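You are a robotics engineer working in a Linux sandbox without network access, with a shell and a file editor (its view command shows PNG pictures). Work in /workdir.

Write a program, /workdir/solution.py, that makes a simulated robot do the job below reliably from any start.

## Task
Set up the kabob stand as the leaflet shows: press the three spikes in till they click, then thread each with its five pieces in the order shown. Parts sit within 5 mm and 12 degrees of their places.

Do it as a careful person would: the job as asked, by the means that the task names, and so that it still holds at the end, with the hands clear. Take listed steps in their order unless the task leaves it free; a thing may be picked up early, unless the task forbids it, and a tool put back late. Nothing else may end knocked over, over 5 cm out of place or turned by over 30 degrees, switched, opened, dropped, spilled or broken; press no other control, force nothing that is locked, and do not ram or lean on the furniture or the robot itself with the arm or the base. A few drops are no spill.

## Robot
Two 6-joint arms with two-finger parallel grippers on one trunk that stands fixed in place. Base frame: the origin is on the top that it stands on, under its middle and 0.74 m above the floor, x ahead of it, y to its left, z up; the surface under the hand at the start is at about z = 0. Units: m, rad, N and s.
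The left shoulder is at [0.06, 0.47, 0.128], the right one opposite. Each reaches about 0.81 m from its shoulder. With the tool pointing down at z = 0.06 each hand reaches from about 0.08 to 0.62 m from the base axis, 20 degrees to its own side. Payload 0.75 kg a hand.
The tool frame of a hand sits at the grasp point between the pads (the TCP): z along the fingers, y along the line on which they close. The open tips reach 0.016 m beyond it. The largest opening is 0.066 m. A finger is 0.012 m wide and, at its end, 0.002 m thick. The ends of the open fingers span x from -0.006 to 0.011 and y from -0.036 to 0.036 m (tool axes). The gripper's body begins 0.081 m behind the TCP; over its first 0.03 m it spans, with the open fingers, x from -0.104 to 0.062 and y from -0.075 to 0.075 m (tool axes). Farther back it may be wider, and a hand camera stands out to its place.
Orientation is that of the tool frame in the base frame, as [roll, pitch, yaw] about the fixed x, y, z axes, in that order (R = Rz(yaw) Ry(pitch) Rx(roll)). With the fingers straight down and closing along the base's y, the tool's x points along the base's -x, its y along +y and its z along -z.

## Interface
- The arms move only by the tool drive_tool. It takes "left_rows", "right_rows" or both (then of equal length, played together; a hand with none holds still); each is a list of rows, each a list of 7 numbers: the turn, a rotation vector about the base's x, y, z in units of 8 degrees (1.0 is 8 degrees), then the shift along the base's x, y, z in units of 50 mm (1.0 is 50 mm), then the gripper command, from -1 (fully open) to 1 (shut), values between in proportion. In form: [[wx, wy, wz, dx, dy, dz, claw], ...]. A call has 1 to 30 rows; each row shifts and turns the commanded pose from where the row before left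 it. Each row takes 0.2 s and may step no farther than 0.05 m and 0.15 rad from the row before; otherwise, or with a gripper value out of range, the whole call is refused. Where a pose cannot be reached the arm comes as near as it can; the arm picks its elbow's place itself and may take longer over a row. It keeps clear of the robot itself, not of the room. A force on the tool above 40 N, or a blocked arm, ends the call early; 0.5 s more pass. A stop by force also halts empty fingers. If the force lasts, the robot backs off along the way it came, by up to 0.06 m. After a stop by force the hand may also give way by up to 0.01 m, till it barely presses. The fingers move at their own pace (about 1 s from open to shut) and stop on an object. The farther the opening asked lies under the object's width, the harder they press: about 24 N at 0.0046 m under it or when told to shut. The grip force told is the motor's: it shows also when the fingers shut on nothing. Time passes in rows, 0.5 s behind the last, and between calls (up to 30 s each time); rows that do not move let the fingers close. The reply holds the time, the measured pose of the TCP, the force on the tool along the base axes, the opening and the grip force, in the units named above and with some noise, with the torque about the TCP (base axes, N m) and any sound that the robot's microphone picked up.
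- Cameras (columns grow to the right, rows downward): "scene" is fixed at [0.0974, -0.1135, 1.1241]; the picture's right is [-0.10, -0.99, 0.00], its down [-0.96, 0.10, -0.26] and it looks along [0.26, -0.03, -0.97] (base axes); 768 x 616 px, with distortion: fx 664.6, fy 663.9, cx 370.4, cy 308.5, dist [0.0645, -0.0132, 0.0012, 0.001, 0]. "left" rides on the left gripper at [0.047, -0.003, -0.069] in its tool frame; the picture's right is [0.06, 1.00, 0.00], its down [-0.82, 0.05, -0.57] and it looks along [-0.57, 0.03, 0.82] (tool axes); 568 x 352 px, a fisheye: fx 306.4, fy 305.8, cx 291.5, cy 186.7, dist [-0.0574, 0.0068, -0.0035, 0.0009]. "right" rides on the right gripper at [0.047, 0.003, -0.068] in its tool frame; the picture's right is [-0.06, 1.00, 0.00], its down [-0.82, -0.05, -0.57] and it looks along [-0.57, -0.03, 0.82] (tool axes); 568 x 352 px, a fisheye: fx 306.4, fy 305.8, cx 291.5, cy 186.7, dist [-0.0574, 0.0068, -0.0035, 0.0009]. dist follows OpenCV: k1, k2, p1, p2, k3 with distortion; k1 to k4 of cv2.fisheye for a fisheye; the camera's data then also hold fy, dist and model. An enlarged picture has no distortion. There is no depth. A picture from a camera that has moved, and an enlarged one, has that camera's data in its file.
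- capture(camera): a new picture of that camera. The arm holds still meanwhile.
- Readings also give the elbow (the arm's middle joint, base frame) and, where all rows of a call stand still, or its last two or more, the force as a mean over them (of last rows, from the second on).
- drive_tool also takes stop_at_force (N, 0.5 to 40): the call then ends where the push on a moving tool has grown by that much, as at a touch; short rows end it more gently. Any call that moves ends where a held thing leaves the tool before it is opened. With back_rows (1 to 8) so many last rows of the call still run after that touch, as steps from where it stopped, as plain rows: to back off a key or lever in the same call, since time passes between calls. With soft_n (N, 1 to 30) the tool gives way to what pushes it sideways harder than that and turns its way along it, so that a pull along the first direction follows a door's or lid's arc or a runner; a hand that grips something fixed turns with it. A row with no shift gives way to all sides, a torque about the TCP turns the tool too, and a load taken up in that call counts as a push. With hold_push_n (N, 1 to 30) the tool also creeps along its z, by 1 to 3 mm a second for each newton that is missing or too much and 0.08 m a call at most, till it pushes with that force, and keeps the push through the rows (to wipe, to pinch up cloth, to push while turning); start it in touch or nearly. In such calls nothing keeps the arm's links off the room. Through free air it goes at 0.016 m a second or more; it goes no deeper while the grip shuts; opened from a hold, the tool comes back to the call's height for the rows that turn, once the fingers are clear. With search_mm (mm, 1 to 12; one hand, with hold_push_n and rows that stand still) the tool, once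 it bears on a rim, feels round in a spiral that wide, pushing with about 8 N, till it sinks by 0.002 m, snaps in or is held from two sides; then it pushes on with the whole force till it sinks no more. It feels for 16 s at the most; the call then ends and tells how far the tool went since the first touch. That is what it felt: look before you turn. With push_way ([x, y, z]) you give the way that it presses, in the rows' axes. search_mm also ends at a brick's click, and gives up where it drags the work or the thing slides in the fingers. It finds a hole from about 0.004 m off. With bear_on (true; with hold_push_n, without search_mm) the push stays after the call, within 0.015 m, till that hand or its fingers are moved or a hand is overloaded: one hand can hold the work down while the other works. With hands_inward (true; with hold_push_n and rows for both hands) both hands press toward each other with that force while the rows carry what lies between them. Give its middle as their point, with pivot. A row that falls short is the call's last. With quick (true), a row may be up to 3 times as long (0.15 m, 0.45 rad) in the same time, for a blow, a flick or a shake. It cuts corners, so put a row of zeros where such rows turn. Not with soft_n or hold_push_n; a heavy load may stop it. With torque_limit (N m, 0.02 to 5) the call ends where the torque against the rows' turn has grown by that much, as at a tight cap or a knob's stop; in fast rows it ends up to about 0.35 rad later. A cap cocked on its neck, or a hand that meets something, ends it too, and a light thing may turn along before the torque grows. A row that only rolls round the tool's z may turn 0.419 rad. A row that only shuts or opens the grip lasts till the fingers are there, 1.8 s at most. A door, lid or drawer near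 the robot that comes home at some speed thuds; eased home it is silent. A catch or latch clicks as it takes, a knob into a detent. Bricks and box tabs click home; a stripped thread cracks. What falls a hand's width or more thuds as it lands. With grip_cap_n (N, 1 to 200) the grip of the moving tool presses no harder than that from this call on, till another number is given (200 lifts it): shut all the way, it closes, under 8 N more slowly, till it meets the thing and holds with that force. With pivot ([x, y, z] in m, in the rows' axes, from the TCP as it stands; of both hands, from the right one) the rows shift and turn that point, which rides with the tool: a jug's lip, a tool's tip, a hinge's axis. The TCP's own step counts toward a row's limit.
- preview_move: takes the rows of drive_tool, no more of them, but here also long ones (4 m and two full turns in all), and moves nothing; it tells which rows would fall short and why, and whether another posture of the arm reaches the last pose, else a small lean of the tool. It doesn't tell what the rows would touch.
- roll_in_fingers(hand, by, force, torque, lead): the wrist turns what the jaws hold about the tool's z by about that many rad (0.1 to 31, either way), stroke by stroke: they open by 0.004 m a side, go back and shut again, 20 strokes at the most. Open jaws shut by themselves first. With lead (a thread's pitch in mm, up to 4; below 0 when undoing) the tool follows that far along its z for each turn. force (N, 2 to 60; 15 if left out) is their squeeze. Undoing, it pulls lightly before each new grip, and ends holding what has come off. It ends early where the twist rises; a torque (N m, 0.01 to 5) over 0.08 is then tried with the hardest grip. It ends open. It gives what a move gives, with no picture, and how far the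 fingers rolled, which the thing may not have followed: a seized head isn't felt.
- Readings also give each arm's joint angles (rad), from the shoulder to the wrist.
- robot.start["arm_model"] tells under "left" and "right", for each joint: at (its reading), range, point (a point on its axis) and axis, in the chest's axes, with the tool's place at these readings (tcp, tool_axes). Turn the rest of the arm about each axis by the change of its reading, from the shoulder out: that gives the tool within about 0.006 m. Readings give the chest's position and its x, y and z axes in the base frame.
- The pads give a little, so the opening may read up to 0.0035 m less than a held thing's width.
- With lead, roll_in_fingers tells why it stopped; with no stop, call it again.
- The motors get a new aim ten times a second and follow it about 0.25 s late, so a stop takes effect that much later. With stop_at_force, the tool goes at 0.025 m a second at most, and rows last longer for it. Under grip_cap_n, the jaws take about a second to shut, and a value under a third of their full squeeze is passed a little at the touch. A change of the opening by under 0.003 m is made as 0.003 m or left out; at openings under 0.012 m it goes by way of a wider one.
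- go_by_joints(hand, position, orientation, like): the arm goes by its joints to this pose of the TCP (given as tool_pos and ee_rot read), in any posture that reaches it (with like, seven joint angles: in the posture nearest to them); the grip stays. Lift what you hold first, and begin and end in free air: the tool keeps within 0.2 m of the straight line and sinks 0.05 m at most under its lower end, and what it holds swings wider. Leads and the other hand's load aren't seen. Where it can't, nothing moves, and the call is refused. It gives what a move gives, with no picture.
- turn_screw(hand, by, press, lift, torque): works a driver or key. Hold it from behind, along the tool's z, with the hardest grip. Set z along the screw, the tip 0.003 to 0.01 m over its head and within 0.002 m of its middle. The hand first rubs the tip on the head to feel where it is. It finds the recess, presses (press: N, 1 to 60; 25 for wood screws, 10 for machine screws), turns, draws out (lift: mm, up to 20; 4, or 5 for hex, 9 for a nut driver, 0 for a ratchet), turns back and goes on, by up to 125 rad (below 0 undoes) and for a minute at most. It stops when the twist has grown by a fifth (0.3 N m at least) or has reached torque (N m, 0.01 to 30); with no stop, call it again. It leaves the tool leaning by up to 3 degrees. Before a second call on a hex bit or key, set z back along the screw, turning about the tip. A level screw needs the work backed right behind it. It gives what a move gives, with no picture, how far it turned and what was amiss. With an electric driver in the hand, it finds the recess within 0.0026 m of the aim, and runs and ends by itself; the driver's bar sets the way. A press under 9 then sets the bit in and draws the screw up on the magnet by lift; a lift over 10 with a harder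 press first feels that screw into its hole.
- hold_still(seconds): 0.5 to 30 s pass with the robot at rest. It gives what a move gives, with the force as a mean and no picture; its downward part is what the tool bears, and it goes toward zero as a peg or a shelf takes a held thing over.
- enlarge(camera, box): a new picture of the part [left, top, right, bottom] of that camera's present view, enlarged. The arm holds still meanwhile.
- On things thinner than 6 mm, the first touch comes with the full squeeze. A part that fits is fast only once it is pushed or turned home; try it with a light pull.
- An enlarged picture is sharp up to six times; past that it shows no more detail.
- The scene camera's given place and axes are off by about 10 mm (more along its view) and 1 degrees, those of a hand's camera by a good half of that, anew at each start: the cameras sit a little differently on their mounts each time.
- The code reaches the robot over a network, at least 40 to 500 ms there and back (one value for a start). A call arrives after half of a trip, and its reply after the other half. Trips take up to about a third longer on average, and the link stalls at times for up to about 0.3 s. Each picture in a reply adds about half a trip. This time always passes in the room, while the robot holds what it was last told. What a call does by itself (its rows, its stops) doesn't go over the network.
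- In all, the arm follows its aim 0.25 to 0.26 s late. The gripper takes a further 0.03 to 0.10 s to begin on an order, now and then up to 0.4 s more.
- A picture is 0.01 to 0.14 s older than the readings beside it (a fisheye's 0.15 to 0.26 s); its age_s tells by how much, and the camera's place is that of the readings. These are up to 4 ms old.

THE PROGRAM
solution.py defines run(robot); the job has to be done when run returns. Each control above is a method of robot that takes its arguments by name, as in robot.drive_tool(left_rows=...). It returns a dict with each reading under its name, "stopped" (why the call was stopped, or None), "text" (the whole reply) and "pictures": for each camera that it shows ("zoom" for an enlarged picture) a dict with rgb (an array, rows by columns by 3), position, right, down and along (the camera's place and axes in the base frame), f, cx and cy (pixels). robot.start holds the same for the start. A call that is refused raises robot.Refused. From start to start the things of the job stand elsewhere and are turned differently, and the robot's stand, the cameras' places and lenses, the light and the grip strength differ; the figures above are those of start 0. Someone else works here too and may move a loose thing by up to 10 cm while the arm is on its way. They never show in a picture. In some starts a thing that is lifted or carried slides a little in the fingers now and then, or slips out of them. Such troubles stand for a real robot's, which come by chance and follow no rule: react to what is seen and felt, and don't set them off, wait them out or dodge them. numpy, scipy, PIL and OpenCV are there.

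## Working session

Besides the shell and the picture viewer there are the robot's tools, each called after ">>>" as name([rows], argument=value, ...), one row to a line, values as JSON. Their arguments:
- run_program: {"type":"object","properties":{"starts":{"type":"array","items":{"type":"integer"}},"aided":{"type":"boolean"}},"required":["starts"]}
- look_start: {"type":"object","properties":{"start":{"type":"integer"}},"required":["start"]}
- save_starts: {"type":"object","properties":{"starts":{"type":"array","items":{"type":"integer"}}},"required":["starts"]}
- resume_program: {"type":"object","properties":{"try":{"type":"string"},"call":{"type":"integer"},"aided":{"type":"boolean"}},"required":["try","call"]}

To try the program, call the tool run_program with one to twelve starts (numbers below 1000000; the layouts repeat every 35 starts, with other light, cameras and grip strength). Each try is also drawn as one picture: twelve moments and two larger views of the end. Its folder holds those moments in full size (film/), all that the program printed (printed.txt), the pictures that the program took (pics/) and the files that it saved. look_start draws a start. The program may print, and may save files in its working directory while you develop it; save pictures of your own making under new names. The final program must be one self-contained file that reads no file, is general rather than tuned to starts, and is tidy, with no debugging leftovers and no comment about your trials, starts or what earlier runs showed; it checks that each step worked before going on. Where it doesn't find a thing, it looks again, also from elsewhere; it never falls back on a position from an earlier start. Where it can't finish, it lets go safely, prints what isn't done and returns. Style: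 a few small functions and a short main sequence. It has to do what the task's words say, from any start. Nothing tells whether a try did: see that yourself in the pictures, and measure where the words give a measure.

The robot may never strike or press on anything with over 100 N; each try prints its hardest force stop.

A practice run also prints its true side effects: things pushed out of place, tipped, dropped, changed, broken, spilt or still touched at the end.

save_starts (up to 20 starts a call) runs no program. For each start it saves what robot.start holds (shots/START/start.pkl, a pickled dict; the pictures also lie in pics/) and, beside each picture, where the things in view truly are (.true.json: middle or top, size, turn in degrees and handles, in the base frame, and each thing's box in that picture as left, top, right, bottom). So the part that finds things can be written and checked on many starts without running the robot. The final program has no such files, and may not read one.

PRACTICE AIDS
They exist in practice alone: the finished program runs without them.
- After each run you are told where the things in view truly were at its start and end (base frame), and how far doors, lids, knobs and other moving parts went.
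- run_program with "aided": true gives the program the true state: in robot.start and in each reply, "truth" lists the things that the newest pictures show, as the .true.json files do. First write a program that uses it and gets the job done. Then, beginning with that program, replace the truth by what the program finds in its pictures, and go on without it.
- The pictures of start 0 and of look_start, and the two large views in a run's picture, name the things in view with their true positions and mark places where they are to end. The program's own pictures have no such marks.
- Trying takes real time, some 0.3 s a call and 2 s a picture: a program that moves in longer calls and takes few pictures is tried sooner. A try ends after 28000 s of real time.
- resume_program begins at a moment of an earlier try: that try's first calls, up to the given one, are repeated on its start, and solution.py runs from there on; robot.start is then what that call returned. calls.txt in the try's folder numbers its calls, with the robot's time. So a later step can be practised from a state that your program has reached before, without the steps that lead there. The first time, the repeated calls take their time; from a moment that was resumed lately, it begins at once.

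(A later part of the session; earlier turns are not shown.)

View /tmp/m.png

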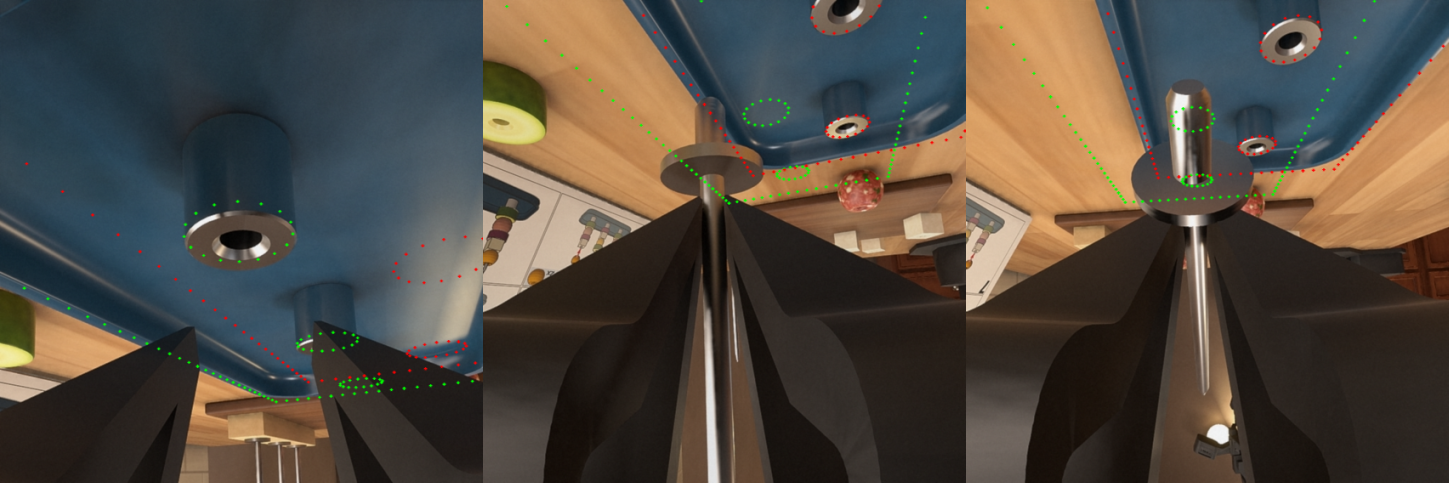

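```bash
cd /workdir && wc -l src/*.py && cat src/10_geometry.py src/20_view.py
```

```text
    2 src/05_dbg.py
   91 src/10_geometry.py
  201 src/20_view.py
   70 src/25_spike.py
  118 src/26_pieces.py
   23 src/27_leaflet.py
  213 src/30_arm.py
   71 src/40_calib.py
  134 src/50_table.py
  175 src/55_plan.py
  349 src/60_steps.py
  133 src/70_job.py
   17 src/90_main.py
 1597 total
from collections import namedtuple
from copy import copy
from itertools import islice, product

import cv2
import numpy as np
from numpy.linalg import inv, norm
from scipy.optimize import least_squares
from scipy.spatial.transform import Rotation

UP = np.array([0.0, 0.0, 1.0])
SOCKET_Z, SOCKET_R, SOCKET_GAP = 0.026, 0.0109, 0.08
PAN_SIZE, SEATED_Z = (0.26, 0.13, 0.022), 0.029
COLLAR_R, SHAFT_R, SPIKE_LENGTH, RACK_GAP, RACK_Z = 0.013, 0.003, 0.148, 0.07, 0.036
OPEN, FINGER_END, HAND_LENGTH = 0.066, 0.016, 0.2
LEAFLET_SIZE, LEAFLET_LEAN = (0.43, 0.31), 0.49
LINK, REACH, TRAVEL_X, TRAVEL_Z = 0.303, 0.595, 0.55, 0.245


class Trouble(Exception):
    """A step did not work."""


# ---------------------------------------------------------------- geometry

def unit(v):
    return v / np.maximum(norm(v, axis=-1, keepdims=True), 1e-9)


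def wrap(angle, period=2 * np.pi):
    return (angle + period / 2) % period - period / 2


def bearing(v):
    return np.arctan2(v[1], v[0])


def level(angle):
    return np.array([np.cos(angle), np.sin(angle), 0.0])


def pose(p=(0, 0, 0), R=np.eye(3)):
    T = np.eye(4)
    T[:3, :3], T[:3, 3] = R, p
    return T


def turn(vector):
    return cv2.Rodrigues(np.array(vector, float))[0]


def turn_between(A, B):
    """Rotation vector that takes the axes of pose A to those of pose B."""
    return Rotation.from_matrix(B[:3, :3] @ A[:3, :3].T).as_rotvec()


def hinge(point, vector):
    return pose(point - turn(vector) @ point, turn(vector))


def at(T, points):
    return np.asarray(points) @ T[:3, :3].T + T[:3, 3]


def nudged(T, x):
    return pose(T[:3, 3] + x[:3], turn(x[3:]) @ T[:3, :3])


def moved(T, shift):
    return pose(shift) @ T


def attitude(heading, tilt, roll=0.0):
    """Tool axes with the fingers leaning from straight down toward the heading."""
    return Rotation.from_euler("ZYX", [heading, -tilt, roll]).as_matrix() @ np.diag([-1.0, 1, -1])


def angles_of(T):
    return Rotation.from_matrix(T[:3, :3] @ np.diag([-1.0, 1, -1])).as_euler("ZYX") * [1, -1, 1]


def circle(radius, z=0.0, count=48):
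    a = np.arange(count) * 2 * np.pi / count
    return np.c_[radius * np.cos(a), radius * np.sin(a), np.full(count, z)]


def lattice(size, step):
    """Points that fill a box round the origin."""
    return np.array(list(product(*(np.linspace(-s / 2, s / 2, int(np.ceil(s / step)) + 1) for s in size))))


# ---------------------------------------------------------------- pictures

USUAL_WOOD = np.float32([0.33, -0.42, 4.6])


def camera_pose(picture):
    axes = np.c_[picture["right"], picture["down"], picture["along"]]
    return pose(picture["position"], Rotation.from_matrix(axes).as_matrix())


def sample(image, pixels):
    return cv2.remap(image, np.float32(pixels), None, cv2.INTER_LINEAR, borderMode=cv2.BORDER_REPLICATE)


def colours(rgb):
    """Each pixel as log(R/G), log(B/G) and log brightness."""
    logs = np.log(cv2.GaussianBlur(np.float32(rgb), (0, 0), 0.8) + 6)
    return np.dstack([logs[..., 0] - logs[..., 1], logs[..., 2] - logs[..., 1], logs.mean(2)])


def rgb_of(colour):
    logs = np.float32([colour[0], 0, colour[1]])
    return np.exp(logs - logs.mean() + colour[2]) - 6


def radiance(rgb):
    """Undoes the camera's tone curve."""
    y = (np.clip(rgb, 0, 255) / 255) ** 2.2
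    return y / (1 - 0.7 * y)


def wood_colour(rgb):
    """The colour of the worktop in a picture, which tells the light and the camera's cast."""
    pixels, wood = colours(rgb).reshape(-1, 3)[::7], USUAL_WOOD
    for width in (0.25, 0.1, 0.06, 0.06):
        wood = np.median(np.r_[[wood], pixels[norm((pixels - wood) * [1, 1, 0.25], axis=1) < width]], 0)
    return wood


class View:
    """An enlarged picture, brought to the usual exposure, with its colours relative to the worktop's."""

    def __init__(self, picture, wood):
        self.rgb = np.float32(picture["rgb"])
        light = radiance(self.rgb) * radiance(rgb_of(USUAL_WOOD)) / radiance(rgb_of(wood))
        self.hue = colours(255 * (light / (1 + 0.7 * light)) ** (1 / 2.2)) - USUAL_WOOD
        self.edgy = np.maximum(self.hue, np.float32([-9, -0.7, -9])) * np.float32([1, 1, 0.4])
        self.not_blue = np.clip(self.hue[..., 0] - self.hue[..., 1] + 0.74, -1, 0.1)
        self.f, self.middle = picture["f"], np.array([picture["cx"], picture["cy"]])
        self.T = self.told = camera_pose(picture)
        self.unhide()

    def unhide(self):
        self.free = np.pad(np.ones(np.array(self.rgb.shape[:2]) - 6, np.float32), 3)
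        return self

    def hide(self, points):
        """Mark what a convex thing with these corners covers."""
        cv2.fillConvexPoly(self.free, cv2.convexHull(np.int32(self.pixels(points).clip(-30000, 30000))), 0)

    def pixels(self, points):
        X = at(inv(self.T), points)
        return X[..., :2] / np.maximum(X[..., 2:], 1e-3) * self.f + self.middle

    def rays(self, pixels):
        d = (np.asarray(pixels) - self.middle) / self.f
        return unit(np.concatenate([d, np.ones_like(d[..., :1])], -1)) @ self.T[:3, :3].T

    def on_level(self, pixels, z):
        d = self.rays(pixels)
        return self.T[:3, 3] + d * (z - self.T[2, 3]) / d[..., 2:]

    @property
    def target(self):
        """The place on the table that lies in the middle of the picture."""
        return self.on_level(np.array(self.free.shape[::-1]) / 2, 0)

    def shows(self, points):
        q = self.pixels(points)
        return sample(self.free, q.reshape(-1, q.shape[-2], 2)).reshape(q.shape[:-1]) > 0.99

    def scale(self, point):
        """Pixels per metre at a point."""
        return self.f / max(at(inv(self.T), point)[2], 0.02)


def outline(view, T, part, count):
    """Points spread round the outline of a convex part, and the outward normals of their pixels."""
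    q = view.pixels(at(T, part))
    a = cv2.convexHull(np.float32(q), returnPoints=False)[:, 0]
    b = np.roll(a, -1)
    lengths = norm(q[b] - q[a], axis=1)
    ends = np.cumsum(lengths)
    s = (np.arange(count) + 0.5) / count * ends[-1]
    k = np.searchsorted(ends, s)
    share = ((ends[k] - s) / lengths[k])[:, None]
    return part[a[k]] * share + part[b[k]] * (1 - share), unit(q[b] - q[a])[k] @ [[0, -1], [1, 0]]


def steps(image, contrast, pixels, normals, reach, breadth):
    """Offset along each normal at which the image, averaged over some breadth, falls most, and how clearly (0 to 1)."""
    t = np.linspace(-1.5, 1.5, 37) * reach
    lines, across = pixels[:, None] + normals[:, None] * t[:, None], normals[:, None] @ [[0, 1], [-1, 0]]
    profiles = [sample(image, lines + across * s * breadth) for s in (-0.5, -0.25, 0, 0.25, 0.5)]
    grain = np.median(norm(np.atleast_3d(profiles[1] - profiles[2])[:, ::4], axis=2))
    kernel = np.r_[np.linspace(0.3, 1, 5), 0, -np.linspace(1, 0.3, 5)][None] / 3.25
    fall = cv2.filter2D(sum(profiles) / 5, -1, kernel, borderType=cv2.BORDER_REPLICATE)
    fall = fall if fall.ndim == 2 else norm(fall, axis=2)
    k = (fall * np.exp(-0.3 * (t / reach) ** 2))[:, 5:-5].argmax(1) + 5
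    before, best, after = (fall[np.arange(len(k)), k + d] for d in (-1, 0, 1))
    between = np.clip((after - before) / np.maximum(2 * (2 * best - before - after), 1e-6), -1, 1)
    return t[k] + between * (t[1] - t[0]), np.clip(best / max(contrast, 3 * grain), 0, 1)


def fit(edges_at, start, spread, reaches):
    """Refine a pose until its edges lie on those in the pictures; also gives the share that do.

    edges_at(T) lists (view, image, contrast, model points, normals); spread is the prior's width."""
    x = np.zeros(6)
    for reach in reaches:
        found, seen, clear = [], [], []
        for view, image, contrast, points, normals in edges_at(nudged(start, x)):
            world = at(nudged(start, x), points)
            q, scale = view.pixels(world), view.scale(world.mean(0))
            offset, clarity = steps(image, contrast, q, normals, max(reach * scale, 3), 0.0025 * scale)
            seen += list(view.shows(world))
            clear += list(clarity)
            found.append((view, points, normals, q + normals * offset[:, None], scale))
        weight = np.multiply(seen, clear)

        def misses(y):
            T = nudged(start, y)
            return np.concatenate([((v.pixels(at(T, p)) - q) * n).sum(1) / s for v, p, n, q, s in found])

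        for width in (reach, reach / 2, reach / 4, reach / 4):
            miss = misses(x)
            slope = np.array([misses(x + d) - miss for d in np.eye(6) * 1e-4]).T / 1e-4
            w = weight / (1 + (miss / width) ** 2) ** 2 / 0.001 ** 2
            prior = 1 / np.square(spread)
            x -= np.linalg.solve(slope.T * w @ slope + np.diag(prior), slope.T @ (w * miss) + prior * x)
    return nudged(start, x), np.mean(weight * (abs(misses(x)) < 0.0008)) / max(np.mean(seen), 0.6)


def agreement_of(found):
    return found[1]


def grid(middle, half, cell):
    steps_ = np.arange(-half, half, cell)
    return middle + np.stack(np.meshgrid(steps_, steps_, [0.0], indexing="ij"), -1)[:, :, 0]


def ring_mean(image, inner, outer, cell):
    n = int(outer / cell) + 1
    d = np.hypot(*np.mgrid[-n:n + 1, -n:n + 1]) * cell
    kernel = np.float32((d >= inner) & (d < outer))
    return cv2.filter2D(image, -1, kernel / kernel.sum())


def socket_score(hue, cell):
    redness = np.clip(hue[..., 0] - hue[..., 1] + 0.74, -0.7, 0.1)
    return ring_mean(redness, 0.006, 0.010, cell) - ring_mean(redness, 0.012, 0.017, cell) \
        - 2 * np.maximum(ring_mean(redness, 0.013, 0.028, cell), -0.15) - 0.3


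def collar_score(hue, cell):
    rack = np.float32(np.exp(-(((hue[..., :2] - [-0.13, -0.04]) / [0.08, 0.13]) ** 2).sum(-1) / 2) * (hue[..., 2] > -0.5))
    grey = np.float32(np.clip(hue[..., 1] / 0.2, 0, 1) * (abs(hue[..., 0] + hue[..., 1]) < 0.2))
    return np.minimum(ring_mean(grey, 0.005, 0.012, cell) - ring_mean(grey, 0.015, 0.024, cell),
                      ring_mean(rack, 0.015, 0.024, cell))


def find_row(views, middle, half, score_of, gap, slack):
    """Three round things in a row across the table, right to left, and how clearly they show."""
    cell = 0.002
    points = grid(middle, half, cell)
    seen = [view.shows(points) for view in views]
    scores = [score_of(sample(view.hue, view.pixels(points)), cell) for view in views]
    score = np.sum(np.multiply(seen, scores), 0) / np.maximum(np.sum(seen, 0), 1)
    n = int(slack / cell)
    loose = cv2.dilate(score, np.ones((2 * n + 1, 2 * n + 1)))
    best = (-9, None)
    for angle in np.radians(np.arange(45, 136, 3)):
        d = np.round(level(angle)[:2] * gap / cell).astype(int)
        three = np.array([loose, np.roll(loose, d, (0, 1)), np.roll(loose, -d, (0, 1))])
        total = (three.min(0) + three.mean(0)) / 2
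        k = np.array(np.unravel_index(total.argmax(), total.shape))
        best = max(best, (total.max(), [k - d, k, k + d]), key=lambda b: b[0])
    row = []
    for i, j in best[1]:
        near = (abs(np.indices(score.shape) - np.array([i, j])[:, None, None]) <= n + 1).all(0)
        row.append(points[np.unravel_index(np.where(near, score, -9).argmax(), score.shape)])
    return np.array(row), best[0]


def fit_socket(view, starts, image):
    """The middle of a socket's top, and the agreement."""
    rim = np.r_[circle(SOCKET_R), circle(SOCKET_R, -0.001)]
    T, agreement = max((fit(lambda T: [(view, image, 0.1, *outline(view, T, rim, 40))], pose(start),
                            [0.01] * 3 + [0.03] * 3, (0.004, 0.002, 0.001)) for start in starts), key=agreement_of)
    return T[:3, 3], agreement
```

```bash
cd /workdir && cat src/50_table.py src/90_main.py
```

```text
# ---------------------------------------------------------------- what stands where

OUTER, MIDDLE = ("zucchini", "meatball", "onion", "paneer", "tomato"), ("onion", "paneer", "tomato", "zucchini", "meatball")
LAYERS = (OUTER, MIDDLE, OUTER)  # per spike from the bottom up, as on the leaflet
CLOUD = {kind: np.r_[body[::3], body[::6] * [0.5, 0.5, 1], body[:96:3] * [1, 1, 0]] for kind, body in BODY.items()}
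CLOUD["paneer"] = lattice(2 * BODY["paneer"][-1], 0.01)
CLOUD["spike"] = np.concatenate([circle(COLLAR_R, 0, 12)] + [circle(SHAFT_R, z, 4) for z in np.linspace(0, SPIKE_LENGTH, 19)])
# per view: direction inward from the shoulder, distance from it, lean of the hand
SURVEY_VIEWS = [(0.1, 0.2, -0.25), (1.1, 0.22, -0.25), (1.3, 0.28, 0.1), (1.1, 0.42, 0.35), (0.55, 0.42, 0.35),
                (0.7, 0.28, 0.1), (0, 0.28, 0.1), (0, 0.42, 0.35)]
SURVEY_SHIFTS = (0.0, 0.2, -0.1, 0.3, 0.1)  # each further look round is from other places


class Thing:
    """A piece or a spike at its pose, with how clearly it was seen."""

    def __init__(self, kind, T, score=1.0):
        self.kind, self.T, self.score = kind, T, score
        self.seen_by, self.view, self.axis_known = None, None, True

    @property
    def place(self):
        return self.T[:3, 3]

    @property
    def cloud(self):
        return at(self.T, CLOUD[self.kind])


class Table:
    """The pan with what is on it, the loose things, and the fixtures that the hands keep clear of."""

    def __init__(self, arms, pan):
        self.arms, self.pan, self.leaflet, self.rack = arms, pan, None, None
        self.stacks, self.pieces, self.spikes, self.spots = [[], [], []], [], [], []
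        posts = [(np.zeros(3), 0.03, 0.4), (np.zeros(3), 0.06, 0.03)]
        posts += [(arm.shoulder * [1, 1, 0], *size) for arm in arms for size in ((0.105, 0.03), (0.075, 0.18))]
        self.fixtures = np.concatenate([foot + circle(radius, z, 32) for foot, radius, height in posts
                                        for z in np.arange(height, 0, -0.02)])

    def seat(self, index, layer):
        """Where the piece of this layer belongs; layer -1 is the spike."""
        heights = [2 * half_height(kind) for kind in LAYERS[index][:layer + 1]]
        z = SEATED_Z + sum(heights) - sum(heights[-1:]) / 2
        return pose(socket_row(self.pan)[index] + (z - SOCKET_Z) * UP, turn(self.pan[2] * UP))

    def stack(self, index):
        return [Thing(kind, self.seat(index, k - 1)) for k, kind in enumerate(self.stacks[index])]

    def nearest_arm(self, place):
        return min(self.arms, key=lambda arm: norm(arm.shoulder - place))

    def free_holes(self, spike):
        """The holes of rack and pan in which no other spike stands."""
        holes = [*self.rack, *(self.seat(index, -1)[:3, 3] for index in range(3) if not self.stacks[index])]
        return [hole for hole in holes if all(norm(hole - other.place) > 0.03 for other in self.spikes if other is not spike)]

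    def obstacles(self, but=None):
        rim = lattice((*PAN_SIZE[:2], 0), 0.008)
        rim = rim[(abs(rim[:, :2]) > np.array(PAN_SIZE[:2]) / 2 - 0.01).any(1)]
        pan = [at(pose([*self.pan[:2], PAN_SIZE[2]], turn(self.pan[2] * UP)), rim)]
        pan += [socket + circle(0.013, 0, 12) for socket in socket_row(self.pan)]
        things = self.pieces + self.spikes + [thing for index in range(3) for thing in self.stack(index)]
        return np.concatenate([self.fixtures] + pan + [thing.cloud for thing in things if thing is not but])

    def hide_others(self, view):
        """Mask the pieces that are threaded and those that are printed on the leaflet."""
        view.hide(self.leaflet)
        for index in range(3):
            for thing in self.stack(index)[1:]:
                view.hide(thing.cloud)
        return view


def look_round(arms, shift):
    """Pictures of the whole table from both hands."""
    views = []
    for arm in arms:
        turn_to(arms, arm).grip(OPEN)
        for inward, radius, lean in SURVEY_VIEWS:
            way = -(inward + shift) * np.sign(arm.shoulder[1])
            arm.travel(arm.from_polar([way, radius + 0.1 * shift, 0.29, 0, lean, 0]))
            views.append(arm.enlarge([74, 0, 494, 190]))
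    return views


def spot_pieces(view, kind, half):
    """Pieces of a kind in a picture, each as (agreement, pose)."""
    yaws = (0, 0.5, 1) if kind == "paneer" else (0,)
    found = [best_fit([view], kind, [pose(place, turn(UP * yaw)) for yaw in yaws], (0.009, 0.2))
             for place in blobs(view, kind, view.target, half)]
    return [(agreement, pose(view.on_level(view.pixels(T[:3, 3]), half_height(kind) + 0.006), T[:3, :3]))
            for T, agreement in found]


def note_pieces(table, views, half=0.42):
    """Update the loose pieces: of each kind the clearest, as many as are not threaded yet."""
    found = [Thing(kind, T, agreement) for view in map(table.hide_others, views) for kind in BODY
             for agreement, T in spot_pieces(view, kind, half)
             if agreement > 0.3 and norm(table.leaflet - T[:3, 3], axis=1).min() > 0.022]
    for piece in table.pieces:
        if any(view.shows(piece.cloud).all() and norm(piece.place - view.target) < half for view in views):
            piece.score *= 0.3
    found, table.pieces = found + table.pieces, []
    for piece in sorted(found, key=lambda p: -p.score):
        known = [p.kind for p in table.pieces] + sum(table.stacks, [])
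        if known.count(piece.kind) < 3 and all(norm((piece.place - p.place)[:2]) > 0.03 for p in table.pieces):
            table.pieces.append(piece)


def note_fixtures(table, views):
    """Find the leaflet, the rack and its spikes."""
    face = lattice((*LEAFLET_SIZE, 0), 0.014) + [0, LEAFLET_SIZE[1] / 2, 0]
    leaflet = leaflet_points(find_leaflet(views, table.pan), face[:, 0], face[:, 1])
    table.leaflet = leaflet.mean(0) + 0.92 * (leaflet - leaflet.mean(0))
    row, score = find_row(views, np.array([0.15, table.pan[1], RACK_Z]), 0.55, collar_score, RACK_GAP, 0.004)
    if score < 0.15:
        raise Trouble("the rack with the spikes is not seen")
    rack = at(pose(row.mean(0) - 0.003 * UP, turn(row_pose(row)[2] * UP)), lattice((0.21, 0.05, 0), 0.01))
    table.fixtures = np.r_[table.fixtures, leaflet, leaflet[::3] + [0.08, 0, 0], rack]
    table.rack, table.spikes = row, [Thing("spike", pose(place)) for place in row]


def bare_spots(views):
    """Places between the two arms where the worktop itself shows."""
    spots = lattice((0.3, 0.48, 0), 0.03) + [0.27, 0, 0]
    discs = spots[:, None] + np.r_[circle(0.015, 0, 8), circle(0.035, 0, 16)]
    offs = []
    for view in views:
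        off = (sample(colours(view.rgb), view.pixels(discs)) - wood_colour(view.rgb)) * [1, 1, 0.15]
        offs.append(np.where(view.shows(discs), norm(off, axis=2), 1))
    return spots[np.min(offs, 0).max(1) < 0.09]


def run(robot):
    arms, table = (Arm(robot, "left"), Arm(robot, "right")), None
    try:
        table = explore(arms)
        build(table)
        print("done: three spikes clicked in, five pieces seen seated on each")
    except (Trouble, robot.Refused) as trouble:
        print(f"stopped: {trouble}")
        for name, layers, stack in zip(("right", "middle", "left"), LAYERS, table.stacks if table else [[]] * 3):
            print(f"not done at the {name} socket:", ", ".join(("spike", *layers)[len(stack):]) or "nothing")
    for arm in arms:
        try:
            arm.park()
        except (Trouble, robot.Refused) as trouble:
            print(f"the {arm.name} arm is not parked: {trouble}")
```

```bash
cd /workdir && cat src/70_job.py
```

```text
# ---------------------------------------------------------------- the job

def give_back(thing, plan):
    """After a mishap: return what the hand still holds to where it was taken, or note where it fell, and draw clear."""
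    arm = plan.arm
    arm.failed.append(plan.tool)
    if holds(arm, thing.kind):
        lift(arm, TRAVEL_Z)
        return set_down(arm, thing.kind, moved(plan.tool, thing.place - at(plan.tool, arm.held[:3, 3])))
    if arm.opening == 0:
        thing.T = moved(thing.T, (arm.tool - thing.T)[:3, 3] * [1, 1, 0])
    let_go(arm, thing.kind)


def add_spike(table, index):
    for _ in range(10):
        for lost in (spike for spike in table.spikes if not spike.score):
            search_spike(table, lost)
        plan, spike, goal = plan_spike(table, index)
        if spike.seen_by is not plan.arm:
            inspect_spike(table, plan.arm, spike)
            continue
        arm, spike.seen_by = turn_to(table.arms, plan.arm), None
        dbg('SPIKE', index, goal, arm.name, np.degrees(angles_of(plan.tool)).round())
        seat = measure_seat(table, plan, spike, goal)
        try:
            take(table, spike, plan)
            stand_spike(table, arm, spike, seat, goal == index)
        except Trouble:
            spike.score = 0
            give_back(spike, plan)
            raise
        spike.T = seat
        if goal == index:
            table.spikes.remove(spike)
            return table.stacks[index].append("spike")
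    raise Trouble("no spike gets to its socket")


def choose_piece(table, index, kind, puts):
    """A closely seen piece for a spike, and the plan to take it. Pieces go to the spikes in their order across the table."""
    rank = sum(kind not in stack for stack in table.stacks[:index])
    places = sorted((p.place for p in table.pieces if p.kind == kind), key=lambda place: place[1])
    for k in sorted(range(len(places)), key=lambda k: abs(k - rank)):
        piece = min((p for p in table.pieces if p.kind == kind), key=lambda p: norm(p.place - places[k]))
        for _ in range(4):
            plan = plan_piece(table, piece, puts)
            arm = plan.arm if plan else piece.seen_by or table.nearest_arm(piece.place)
            if piece.seen_by is arm:
                break
            piece = inspect_piece(table, arm, piece)
        if plan and piece.seen_by is plan.arm:
            return piece, plan
    raise Trouble(f"no {kind} is seen that can be taken")


def add_piece(table, index):
    layer = len(table.stacks[index]) - 1
    kind = LAYERS[index][layer]
    puts = plan_puts(table, Thing(kind, pose()), table.seat(index, layer))
    for _ in range(5):
        piece, plan = choose_piece(table, index, kind, puts)
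        arm, at_spike = turn_to(table.arms, plan.arm), False
        dbg('PIECE', layer, index, kind, arm.name, np.degrees(angles_of(plan.tool)).round(), 'direct' if plan.direct else 'relay', arm.reply['t'])
        spot = None if plan.direct else plan_set_down(table, piece, plan, puts)
        try:
            take(table, piece, plan)
            at_spike = plan.direct
            if plan.direct:
                thread(table, arm, piece, index)
            else:
                set_down(arm, kind, spot)
                piece.T = spot @ arm.held
        except Trouble as trouble:
            print(trouble)
            give_back(piece, plan)
        piece.seen_by = piece.view = None
        if at_spike and is_seated(table, arm, index, kind):
            table.pieces.remove(piece)
            return table.stacks[index].append(kind)
    raise Trouble(f"the {kind} is not on its spike")


def persist(table, step, index):
    """Do a step; after each failure look over the whole table again, from other places."""
    for shift in SURVEY_SHIFTS:
        try:
            return step(table, index)
        except Trouble as trouble:
            print(f"{trouble}; looking again")
            table.pieces = []
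            note_pieces(table, look_round(table.arms, shift))
    step(table, index)


def find_pan(arms, shift):
    """Find the pan and calibrate both arms on its sockets."""
    row, _ = max((find_row([view], np.array([0.4, 0, SOCKET_Z]), 0.45, socket_score, SOCKET_GAP, 0.006)
                  for view in look_round(arms, shift)), key=agreement_of)
    near, far = sorted(arms, key=lambda arm: abs(arm.shoulder[1] - row[1, 1]))
    first = calibrate(turn_to(arms, near), row_pose(row), [0.025, 0.025, 0.05])
    second = calibrate(turn_to(arms, far), first, [0.001, 0.001, 0.003])
    near.offset[:2], far.offset[:2] = (second - first)[:2] / 2, (first - second)[:2] / 2
    return (first + second) / 2


def explore(arms):
    """Learn where everything is."""
    for shift in SURVEY_SHIFTS:
        try:
            table = Table(arms, find_pan(arms, shift))
            views = look_round(arms, shift)
            note_fixtures(table, views)
            note_pieces(table, views)
            table.spots = bare_spots(views)
            if not inspect_spike(table, table.nearest_arm(table.rack[1]), table.spikes[1]):
                raise Trouble("no spike stands where the rack was seen")
            return table
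        except Trouble as trouble:
            print(f"{trouble}; looking again")
            for arm in arms:
                arm.errors, arm.offset = np.zeros(12), np.zeros(3)
    raise Trouble("the pan and the spikes were not found")


def build(table):
    rack = np.mean([spike.place for spike in table.spikes], 0)
    for index in np.argsort(-norm(socket_row(table.pan) - rack, axis=1)):
        persist(table, add_spike, index)
    for _, index in product(OUTER, range(3)):
        persist(table, add_piece, index)
```

```bash
cd /workdir && cat src/60_steps.py
```

```text
# ---------------------------------------------------------------- looking closely

def righted(T, slack):
    """The same lie with the axis pointing up, and just upright if it is within the slack (rad) of that."""
    T = T @ pose(R=turn([np.pi * (T[2, 2] < 0), 0, 0]))
    return pose(T[:3, 3], turn(bearing(T[:3, 0]) * UP)) if T[2, 2] > np.cos(slack) else T


def refit_spike(arm, view, T):
    """The pose of a spike at the fingers. Once gripped, it slides along its shaft rather than swings or shifts across."""
    if arm.opening:
        return find_spike(view, T, 0.01)
    swings = [hinge(arm.tool[:3, 3], angle * arm.tool[:3, 1]) for angle in (0, -0.15, 0.15)]
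    found = [fit_spike([view], [swing @ T @ pose(slide * UP)], (0.002, 0.03))
             for swing in swings for slide in np.arange(-0.05, 0.03, 0.005)]
    return max(found, key=lambda f: f[1] - 1.2 * norm(turn_between(T, f[0])) - norm(at(inv(T), f[0][:3, 3]) * [30, 30, 3]))


def refit(arm, view, kind, T):
    """The pose, near the expected one, of a thing at the fingers. Shade hides colours there, so edges alone count."""
    if kind == "spike":
        return refit_spike(arm, view, T)
    H, shut, ball = inv(arm.tool) @ T, arm.opening == 0, kind in BALLS
    view = copy(view).unhide() if shut else copy(view)
    view.T, squash = inv(arm.tool) @ view.T, np.diag([1, SQUASH if shut and kind == "meatball" else 1, 1])

    def search(shifts, rolls, pitches, askew):
        spread = [0.004, 0.002 if shut else 0.004, 0.004] + ([0.01] * 3 if ball else [askew, 0.12, askew])
        return [fit(lambda P: piece_edges(view, kind, P, squash), nudged(H, np.array(x)), spread, (0.004, 0.002, 0.001))
                for x in product(shifts, [0], shifts, rolls, [0] if ball else pitches, [0])]

    def merit(found):
        return found[1] - 0.3 * norm(turn_between(H, found[0])) - 20 * norm((H - found[0])[:3, 3])

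    found = search([0], [0], [0], 0.02)
    if found[0][1] < 0.9:
        found += search((0, -0.007, 0.007), [0], (0, -0.35, 0.35), 0.02)
    if max(found, key=merit)[1] < 0.8 and not ball:
        found += search((0, -0.007, 0.007), (0, -0.3, 0.3), (0, -0.35, 0.35), 0.15)
    P, agreement = max(found, key=merit)
    return arm.tool @ (follow_hole(view, kind, P, squash) if ball else P), agreement


def follow_hole(view, kind, H, squash):
    """A ball's outline does not tell its lie: turn it, chiefly about the line between the pads, to where its hole shows."""
    turns, between_pads = lattice((0.4, 1.6, 0), 0.04), np.eye(3)[1]
    attitudes = np.array([turn(vector) @ H[:3, :3] for vector in turns[:, :2] @ [np.cross(between_pads, H[:3, 2]), between_pads]])
    darkness = hole_darkness(view, kind, H[:3, 3], attitudes, squash) - 0.2 * norm(turns, axis=1)
    return pose(H[:3, 3], attitudes[darkness.argmax()]) if darkness.max() > 0.25 else H


def inspect_piece(table, arm, piece):
    """Look at a piece from nearby, from several sides unless it plainly stands upright; gives it anew, with its lie."""
    turn_to(table.arms, arm).opening = OPEN
    kind, near, seen, views = piece.kind, piece.place, None, []
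    for swing, back in ((0, 0.11), (0.4, 0.22), (-0.4, 0.22)):
        arm.face(near, swing, back)
        note_pieces(table, [arm.look(near, 0.14)], 0.2)
        piece = min((p for p in table.pieces if p.kind == kind), key=lambda p: norm(p.place - near) - 0.05 * p.score)
        if norm(piece.place - near) > 0.15:
            continue
        if norm(piece.place - near) > 0.03:
            near, views = piece.place, []
            arm.face(near, swing, back)
        view = table.hide_others(arm.look(piece.place, 0.055))
        if view.shows(piece.cloud).mean() < 0.5:
            continue
        views = views[-1:] + [view]
        T, agreement = pose_of_piece(views, kind, piece.place)
        turned, darkness = turn_to_hole(view, kind, T) if kind in BALLS else (T, 1)
        dbg('  inspect', arm.name, kind, len(views), T[:3, 3].round(3), turned[:3, 2].round(2), round(agreement, 2), round(darkness, 2))
        if agreement > 0.6:
            seen, near, piece.axis_known = piece, T[:3, 3], darkness > 0.25
            piece.T = righted(turned if piece.axis_known else T, 0.25 if kind in BALLS else 0.12)
            sunk = min(piece.cloud[:, 2].min(), 0)
            piece.T[:3, 3] = view.on_level(view.pixels(near), near[2] - sunk)
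            piece.score, piece.seen_by, piece.view = 4.0, arm, view
            if piece.axis_known and (piece.T[2, 2] > 0.999 and agreement > 0.75 or len(views) > 1):
                break
    if seen not in table.pieces:
        raise Trouble(f"a {kind} is not where it was seen")
    seen.score = 1.0
    seen.view.hide(seen.cloud)
    return seen


def inspect_spike(table, arm, spike):
    """Look at a spike from nearby, from several sides unless it plainly stands upright; true if it is there."""
    turn_to(table.arms, arm).opening = OPEN
    views, agreements = [], []
    for swing in (0, 0.35, -0.35):
        arm.face(spike.place, swing, 0.22)
        views.append(arm.look(at(spike.T, np.outer([0, 0.1], UP)), 0.04))
        T, agreement = find_spike(views[-1], spike.T, 0.02)
        dbg('  inspect spike', arm.name, (T[:3, 3] - spike.place).round(4), T[:3, 2].round(3), round(agreement, 2))
        if agreement > 0.6 and T[2, 2] > 0.99:
            T = righted(T, 0.15)
            break
        agreements.append(agreement)
    else:
        T, agreement = fit_spike(views, [spike.T, T], (0.008, 0.1))[0], np.mean(agreements)
        dbg('  from three sides', T[:3, 3].round(3), T[:3, 2].round(3), round(agreement, 2))
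    spike.score = agreement * (agreement > 0.6)
    if spike.score:
        spike.T, spike.seen_by = T, arm
    return spike.score > 0


def search_spike(table, spike):
    """Find a spike that has slipped from the hand: it may stand or lean in a hole, or lie on the table."""
    arm, last, views = turn_to(table.arms, table.nearest_arm(spike.place)), spike.T, []
    arm.opening = OPEN
    for swing in (0, 0.4, -0.4):
        arm.face(spike.place, swing, 0.16)
        views.append(table.hide_others(arm.look(spike.place, 0.2)))
    leans = np.r_[[np.zeros(3)], circle(0.15, 0, 6), circle(0.33, 0, 12)]
    guesses = [pose(hole + 0.035 * norm(lean) * UP, turn(lean)) for hole in table.free_holes(spike) for lean in leans]
    guesses += [T for view in views for T in lying_spikes(view)]
    found = sorted((fit_spike(views, [T], (0.008, 0.1)) for T in guesses), key=lambda f: norm((f[0] - last)[:2, 3]) - f[1])
    for _ in range(4):
        spike.T = found[0][0]
        dbg('  guess', spike.place.round(3), spike.T[:3, 2].round(2), round(found[0][1], 2))
        if inspect_spike(table, arm, spike):
            return
        found = [f for f in found if norm(f[0][:3, 3] - spike.place) > 0.02]
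    spike.T = last
    raise Trouble("a spike is lost")


def holds(arm, kind):
    """Whether the fingers are shut as far apart as that kind of thing is wide."""
    sizes = 2 * (BODY[kind].max(0) if kind in BODY else np.array([SHAFT_R]))
    return arm.opening == 0 and 0.5 * sizes.min() < arm.width < sizes.max() + 0.0015


def see_in_hand(arm, kind, also=()):
    """Measure where a thing sits in the hand; gives the picture, which also takes in some other points."""
    points = np.outer([-0.04, 0.1], UP) if kind == "spike" else CLOUD[kind][:60:3]
    view = arm.look([*at(arm.tool @ arm.held, points), *also], 0.022)
    T, agreement = refit(arm, view, kind, arm.tool @ arm.held)
    dbg('  in hand', ((inv(arm.tool) @ T - arm.held)[:3, 3] * 1000).round(1), np.degrees(turn_between(arm.held, inv(arm.tool) @ T)).round(1), round(agreement, 2), arm.width)
    if not holds(arm, kind) or agreement < 0.4 and kind != "spike":
        raise Trouble(f"the {kind} has left its place in the hand")
    if agreement > (0.5 if kind == "spike" else 0.4):
        arm.held = inv(arm.tool) @ T
    view.hide(at(T, CLOUD[kind]))
    return view


def is_seated(table, arm, index, kind):
    """Whether the edges of a piece of this kind are seen on top of a spike's stack."""
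    seat = table.seat(index, len(table.stacks[index]) - 1)
    for swing in (0, 0.3, -0.3):
        arm.face(seat[:3, 3], swing, 0.2)
        view = arm.look(seat[:3, 3], 0.04)
        T, agreement = max((fit(lambda T: piece_edges(view, kind, T), moved(seat, shift), [0.004] * 3 + [0.1] * 3,
                                (0.004, 0.002, 0.001)) for shift in np.r_[np.eye(3), -np.eye(3)] * 0.003), key=agreement_of)
        dbg('  seated', ((T - seat)[:3, 3] * 1000).round(1), np.degrees(turn_between(seat, T)).round(1), round(agreement, 2))
        if agreement > 0.68 and norm((T - seat)[:3, 3]) < 0.01:
            return True
    return False


# ---------------------------------------------------------------- handling

GRIP = {"spike": 200.0, "meatball": 3.5, "zucchini": 6.0, "onion": 6.0, "tomato": 5.0, "paneer": 5.0}
PRESS_LIMIT = 34.0


def come_over(arm, kind, T, height):
    """Come from above to a height over a pose; a spike's length is passed on the way."""
    arm.travel(moved(T, UP * (SPIKE_LENGTH + 0.01 if kind == "spike" else 0.06)), 0.005)
    if not arm.lower(moved(T, UP * height), 0.04):
        raise Trouble(f"the {arm.name} hand's way down is blocked")


def lift(arm, top):
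    """Draw the hand straight up to a height, gently at first; friction would make it start off toward the shoulder."""
    T, step, outward = arm.tool, 0.015, 0.0035 * level(arm.polar(arm.tool)[0])
    for _ in range(12):
        if arm.tool[2, 3] > top - 0.015:
            return
        arm.drive([moved(T, outward + UP * (min(arm.tool[2, 3] + step, top) - T[2, 3]))], 0.02)
        step, outward = min(2 * step, 0.05), 0


def close_on(arm, kind):
    """Shut the fingers. One that rubs on something stops short of a piece; the hand then eases upward."""
    arm.grip(0, GRIP[kind])
    top = arm.tool[2, 3] + 0.006
    for _ in range(8 * (kind in BODY)):
        if arm.width > 2 * BODY[kind].max() and arm.tool[2, 3] < top:
            dbg('  ease', arm.width, arm.force)
            arm.drive([moved(arm.tool, 0.005 * UP)], rest=4)
    if not holds(arm, kind):
        raise Trouble(f"the fingers did not close on the {kind}")


def take(table, thing, plan):
    """Grip a thing, lift it and see how it sits in the hand."""
    arm, kind = plan.arm, thing.kind
    arm.opening = opening_for(kind)
    come_over(arm, kind, plan.tool, 0.025 if kind == "spike" else 0.04)
    T, agreement = refit(arm, arm.look(thing.cloud[::5], 0.02), kind, thing.T)
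    shift = T[:3, 3] - thing.place
    dbg('  pregrasp', (shift * 1000).round(1), round(agreement, 2))
    if agreement < 0.5 or norm(shift) > 0.015:
        raise Trouble(f"the {kind} has moved")
    G, thing.T = moved(plan.tool, shift), moved(plan.frame if plan.direct else thing.T, shift)
    arm.settle(moved(G, UP * (arm.tool - G)[2, 3]), 0.0015)
    if not arm.lower(G, 0.013) and arm.tool[2, 3] > G[2, 3] + 0.004:
        table.fixtures = np.r_[table.fixtures, at(arm.tool, FINGER_TIP + np.outer([-1, 1], [0, arm.opening / 2 + 0.002, 0]))]
        raise Trouble(f"the fingers met something beside the {kind}")
    close_on(arm, kind)
    dbg('  grip', ((arm.tool - G)[:3, 3] * 1000).round(1), arm.width, arm.reply[arm.name + '_grip_force'])
    arm.held = inv(arm.tool) @ thing.T
    arm.held[1, 3] = 0
    lift(arm, G[2, 3] + 0.065)
    see_in_hand(arm, kind)


def let_go(arm, kind):
    """Open the hand and draw it clear."""
    arm.grip(opening_for(kind))
    lift(arm, TRAVEL_Z - 0.02)


def plug_in(arm, T):
    """Lower the held spike into a hole, feeling for the hole if the foot lands on its rim."""
    arm.settle(moved(T, 0.034 * UP), 0.001)
    if not arm.lower(moved(T, 0.004 * UP), 0.005) and (arm.tool - T)[2, 3] > 0.012:
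        arm.drive([], rest=5, hold_push_n=8, search_mm=7, push_way=[0, 0, -1])
        dbg('  searched', ((arm.tool - T)[:3, 3] * 1000).round(1), arm.reply['stopped'])
        arm.unload()
    return (arm.tool - T)[2, 3] < 0.012 and norm((arm.tool - T)[:2, 3]) < 0.01


def set_down(arm, kind, T):
    come_over(arm, kind, T, 0.035)
    if kind == "spike" and (T @ arm.held)[2, 2] > 0.7:
        plug_in(arm, T)
    else:
        arm.lower(T, 0.012)
    let_go(arm, kind)


def measure_seat(table, plan, spike, index):
    """Look at a socket with the empty hand, in the posture in which that is to bring the spike; gives the spike's seat."""
    arm, seat, socket = plan.arm, table.seat(index, -1), socket_row(table.pan)[index]
    put = plan_put(table, arm, spike, headings("spike", seat), inv(plan.frame) @ plan.tool)
    if norm((spike.place - socket)[:2]) < 0.012:
        return moved(seat, (spike.place - socket) * [1, 1, 0])
    if not put:
        raise Trouble("there is no room at a socket")
    arm.opening = opening_for("spike")
    come_over(arm, "spike", put[1], 0.008)
    view, starts = arm.look(socket, 0.04), socket + lattice((0.02, 0.02, 0), 0.005)
    lift(arm, TRAVEL_Z - 0.02)
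    for image in (view.not_blue, view.edgy):  # glare may bleach the pan's blue
        found, agreement = fit_socket(view, starts, image)
        dbg('  socket', ((found - socket) * 1000).round(1), round(agreement, 2))
        if agreement > 0.75:
            table.pan[:2] += 0.5 * (found - socket)[:2]
            return moved(seat, found - socket)
    arm.failed.append(put[1])
    raise Trouble("a socket is not where it was seen")


def press_home(arm):
    """Press the held spike down, giving way to what pushes the hand sideways, then take the push back; true if it clicked."""
    start, sent = arm.tool, np.zeros(6)
    for _ in range(40):
        step = np.r_[arm.force * [2e-4, 2e-4, 0] - 0.004 * UP, turn_between(arm.tool, start)]
        if arm.drive([nudged(arm.tool, step)], 0.005, rest=1):
            arm.unload()
            return arm.clicked
        sent += step
        if arm.clicked or arm.force[2] > PRESS_LIMIT:
            break
    dbg('  pressed', arm.clicked, arm.force, arm.tool[:3, 3].round(4))
    arm.drive([nudged(arm.tool, np.r_[(arm.tool - start)[:3, 3], turn_between(start, arm.tool)] - sent)], 0.01, rest=1)
    return arm.clicked


def stand_spike(table, arm, spike, seat, for_good):
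    """Stand the held spike in a socket and, if it is to stay, press it home; each further go comes from another side."""
    for _ in range(5):
        put = plan_put(table, arm, spike, headings("spike", seat), inv(arm.held))
        if not put:
            break
        come_over(arm, "spike", put[1], 0.06)
        see_in_hand(arm, "spike")
        arm.clicked = False
        if plug_in(arm, put[2] @ inv(arm.held)) and (not for_good or press_home(arm)):
            return let_go(arm, "spike")
        arm.failed.append(put[1])
        lift(arm, put[1][2, 3] + 0.08)
        see_in_hand(arm, "spike")
    raise Trouble("the spike does not get into its socket")


def aim_at_tip(arm, kind, over, spike):
    """Measure the held piece and, from two places, the spike's tip; gives the tip's offset and the agreement."""
    heading, lean, _ = angles_of(over @ inv(arm.held))
    over = moved(over, -0.09 * max(lean - 0.5, 0) * level(heading))  # else a leaning hand has the tip at the picture's edge
    arm.travel(max((over @ inv(arm.held) @ pose([0, aside, 0]) for aside in (-0.035, 0.035)), key=arm.leeway), 0.006)
    views = []
    for _ in range(2):
        views.append(see_in_hand(arm, kind, [at(spike, (SPIKE_LENGTH - 0.045) * UP)]))
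        arm.settle(over @ inv(arm.held), 0.002)
    return fit_tip(views, spike)


def enters(arm, kind, over):
    """Lower the held piece over the tip; true if it got there without being pushed about in the fingers."""
    before = arm.held
    arm.settle(over, 0.0008)
    lowered = arm.lower(moved(over, -0.024 * UP), 0.013) and arm.lower(moved(over, -0.055 * UP), 0.008)
    see_in_hand(arm, kind)
    return lowered and norm((arm.held - before)[:3, 3]) < 0.004 and norm(turn_between(before, arm.held)) < 0.45


def thread(table, arm, piece, index):
    """Bring the held piece down over a spike and let it go there."""
    kind, spike = piece.kind, table.seat(index, -1)
    seats = headings(kind, table.seat(index, len(table.stacks[index]) - 1))
    for _ in range(3):
        put = plan_put(table, arm, piece, seats, inv(arm.held))
        if not put:
            break
        bottom = put[1] @ arm.held
        over = pose(at(spike, (SPIKE_LENGTH + half_height(kind) + 0.033) * UP), bottom[:3, :3])
        shift, agreement = aim_at_tip(arm, kind, over, spike)
        dbg('  tip', (shift * 1000).round(1), round(agreement, 2))
        over, bottom = moved(over, shift) @ inv(arm.held), moved(bottom, shift) @ inv(arm.held)
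        dbg('  thread', arm.name, np.degrees(angles_of(over)).round(), 'drop', round((bottom @ arm.held - put[2])[2, 3] - shift[2], 3))
        if agreement > 0.75 and enters(arm, kind, over):
            others, opening = table.obstacles(piece) + shift, opening_for(kind)
            rest = next(z for z in np.arange(0, 0.2, 0.005) if z > 0.06 or room(arm, moved(bottom, z * UP), opening, others) > 0.002)
            arm.lower(moved(bottom, rest * UP), 0.025)
            table.pan[:2] += 0.3 * shift[:2]
            return let_go(arm, kind)
        arm.failed.append(put[1])
        lift(arm, over[2, 3])
        if agreement > 0.75 and kind == "paneer":  # a cube that the tip has rolled over looks as before
            break
    raise Trouble(f"the {kind} does not go onto its spike")
```

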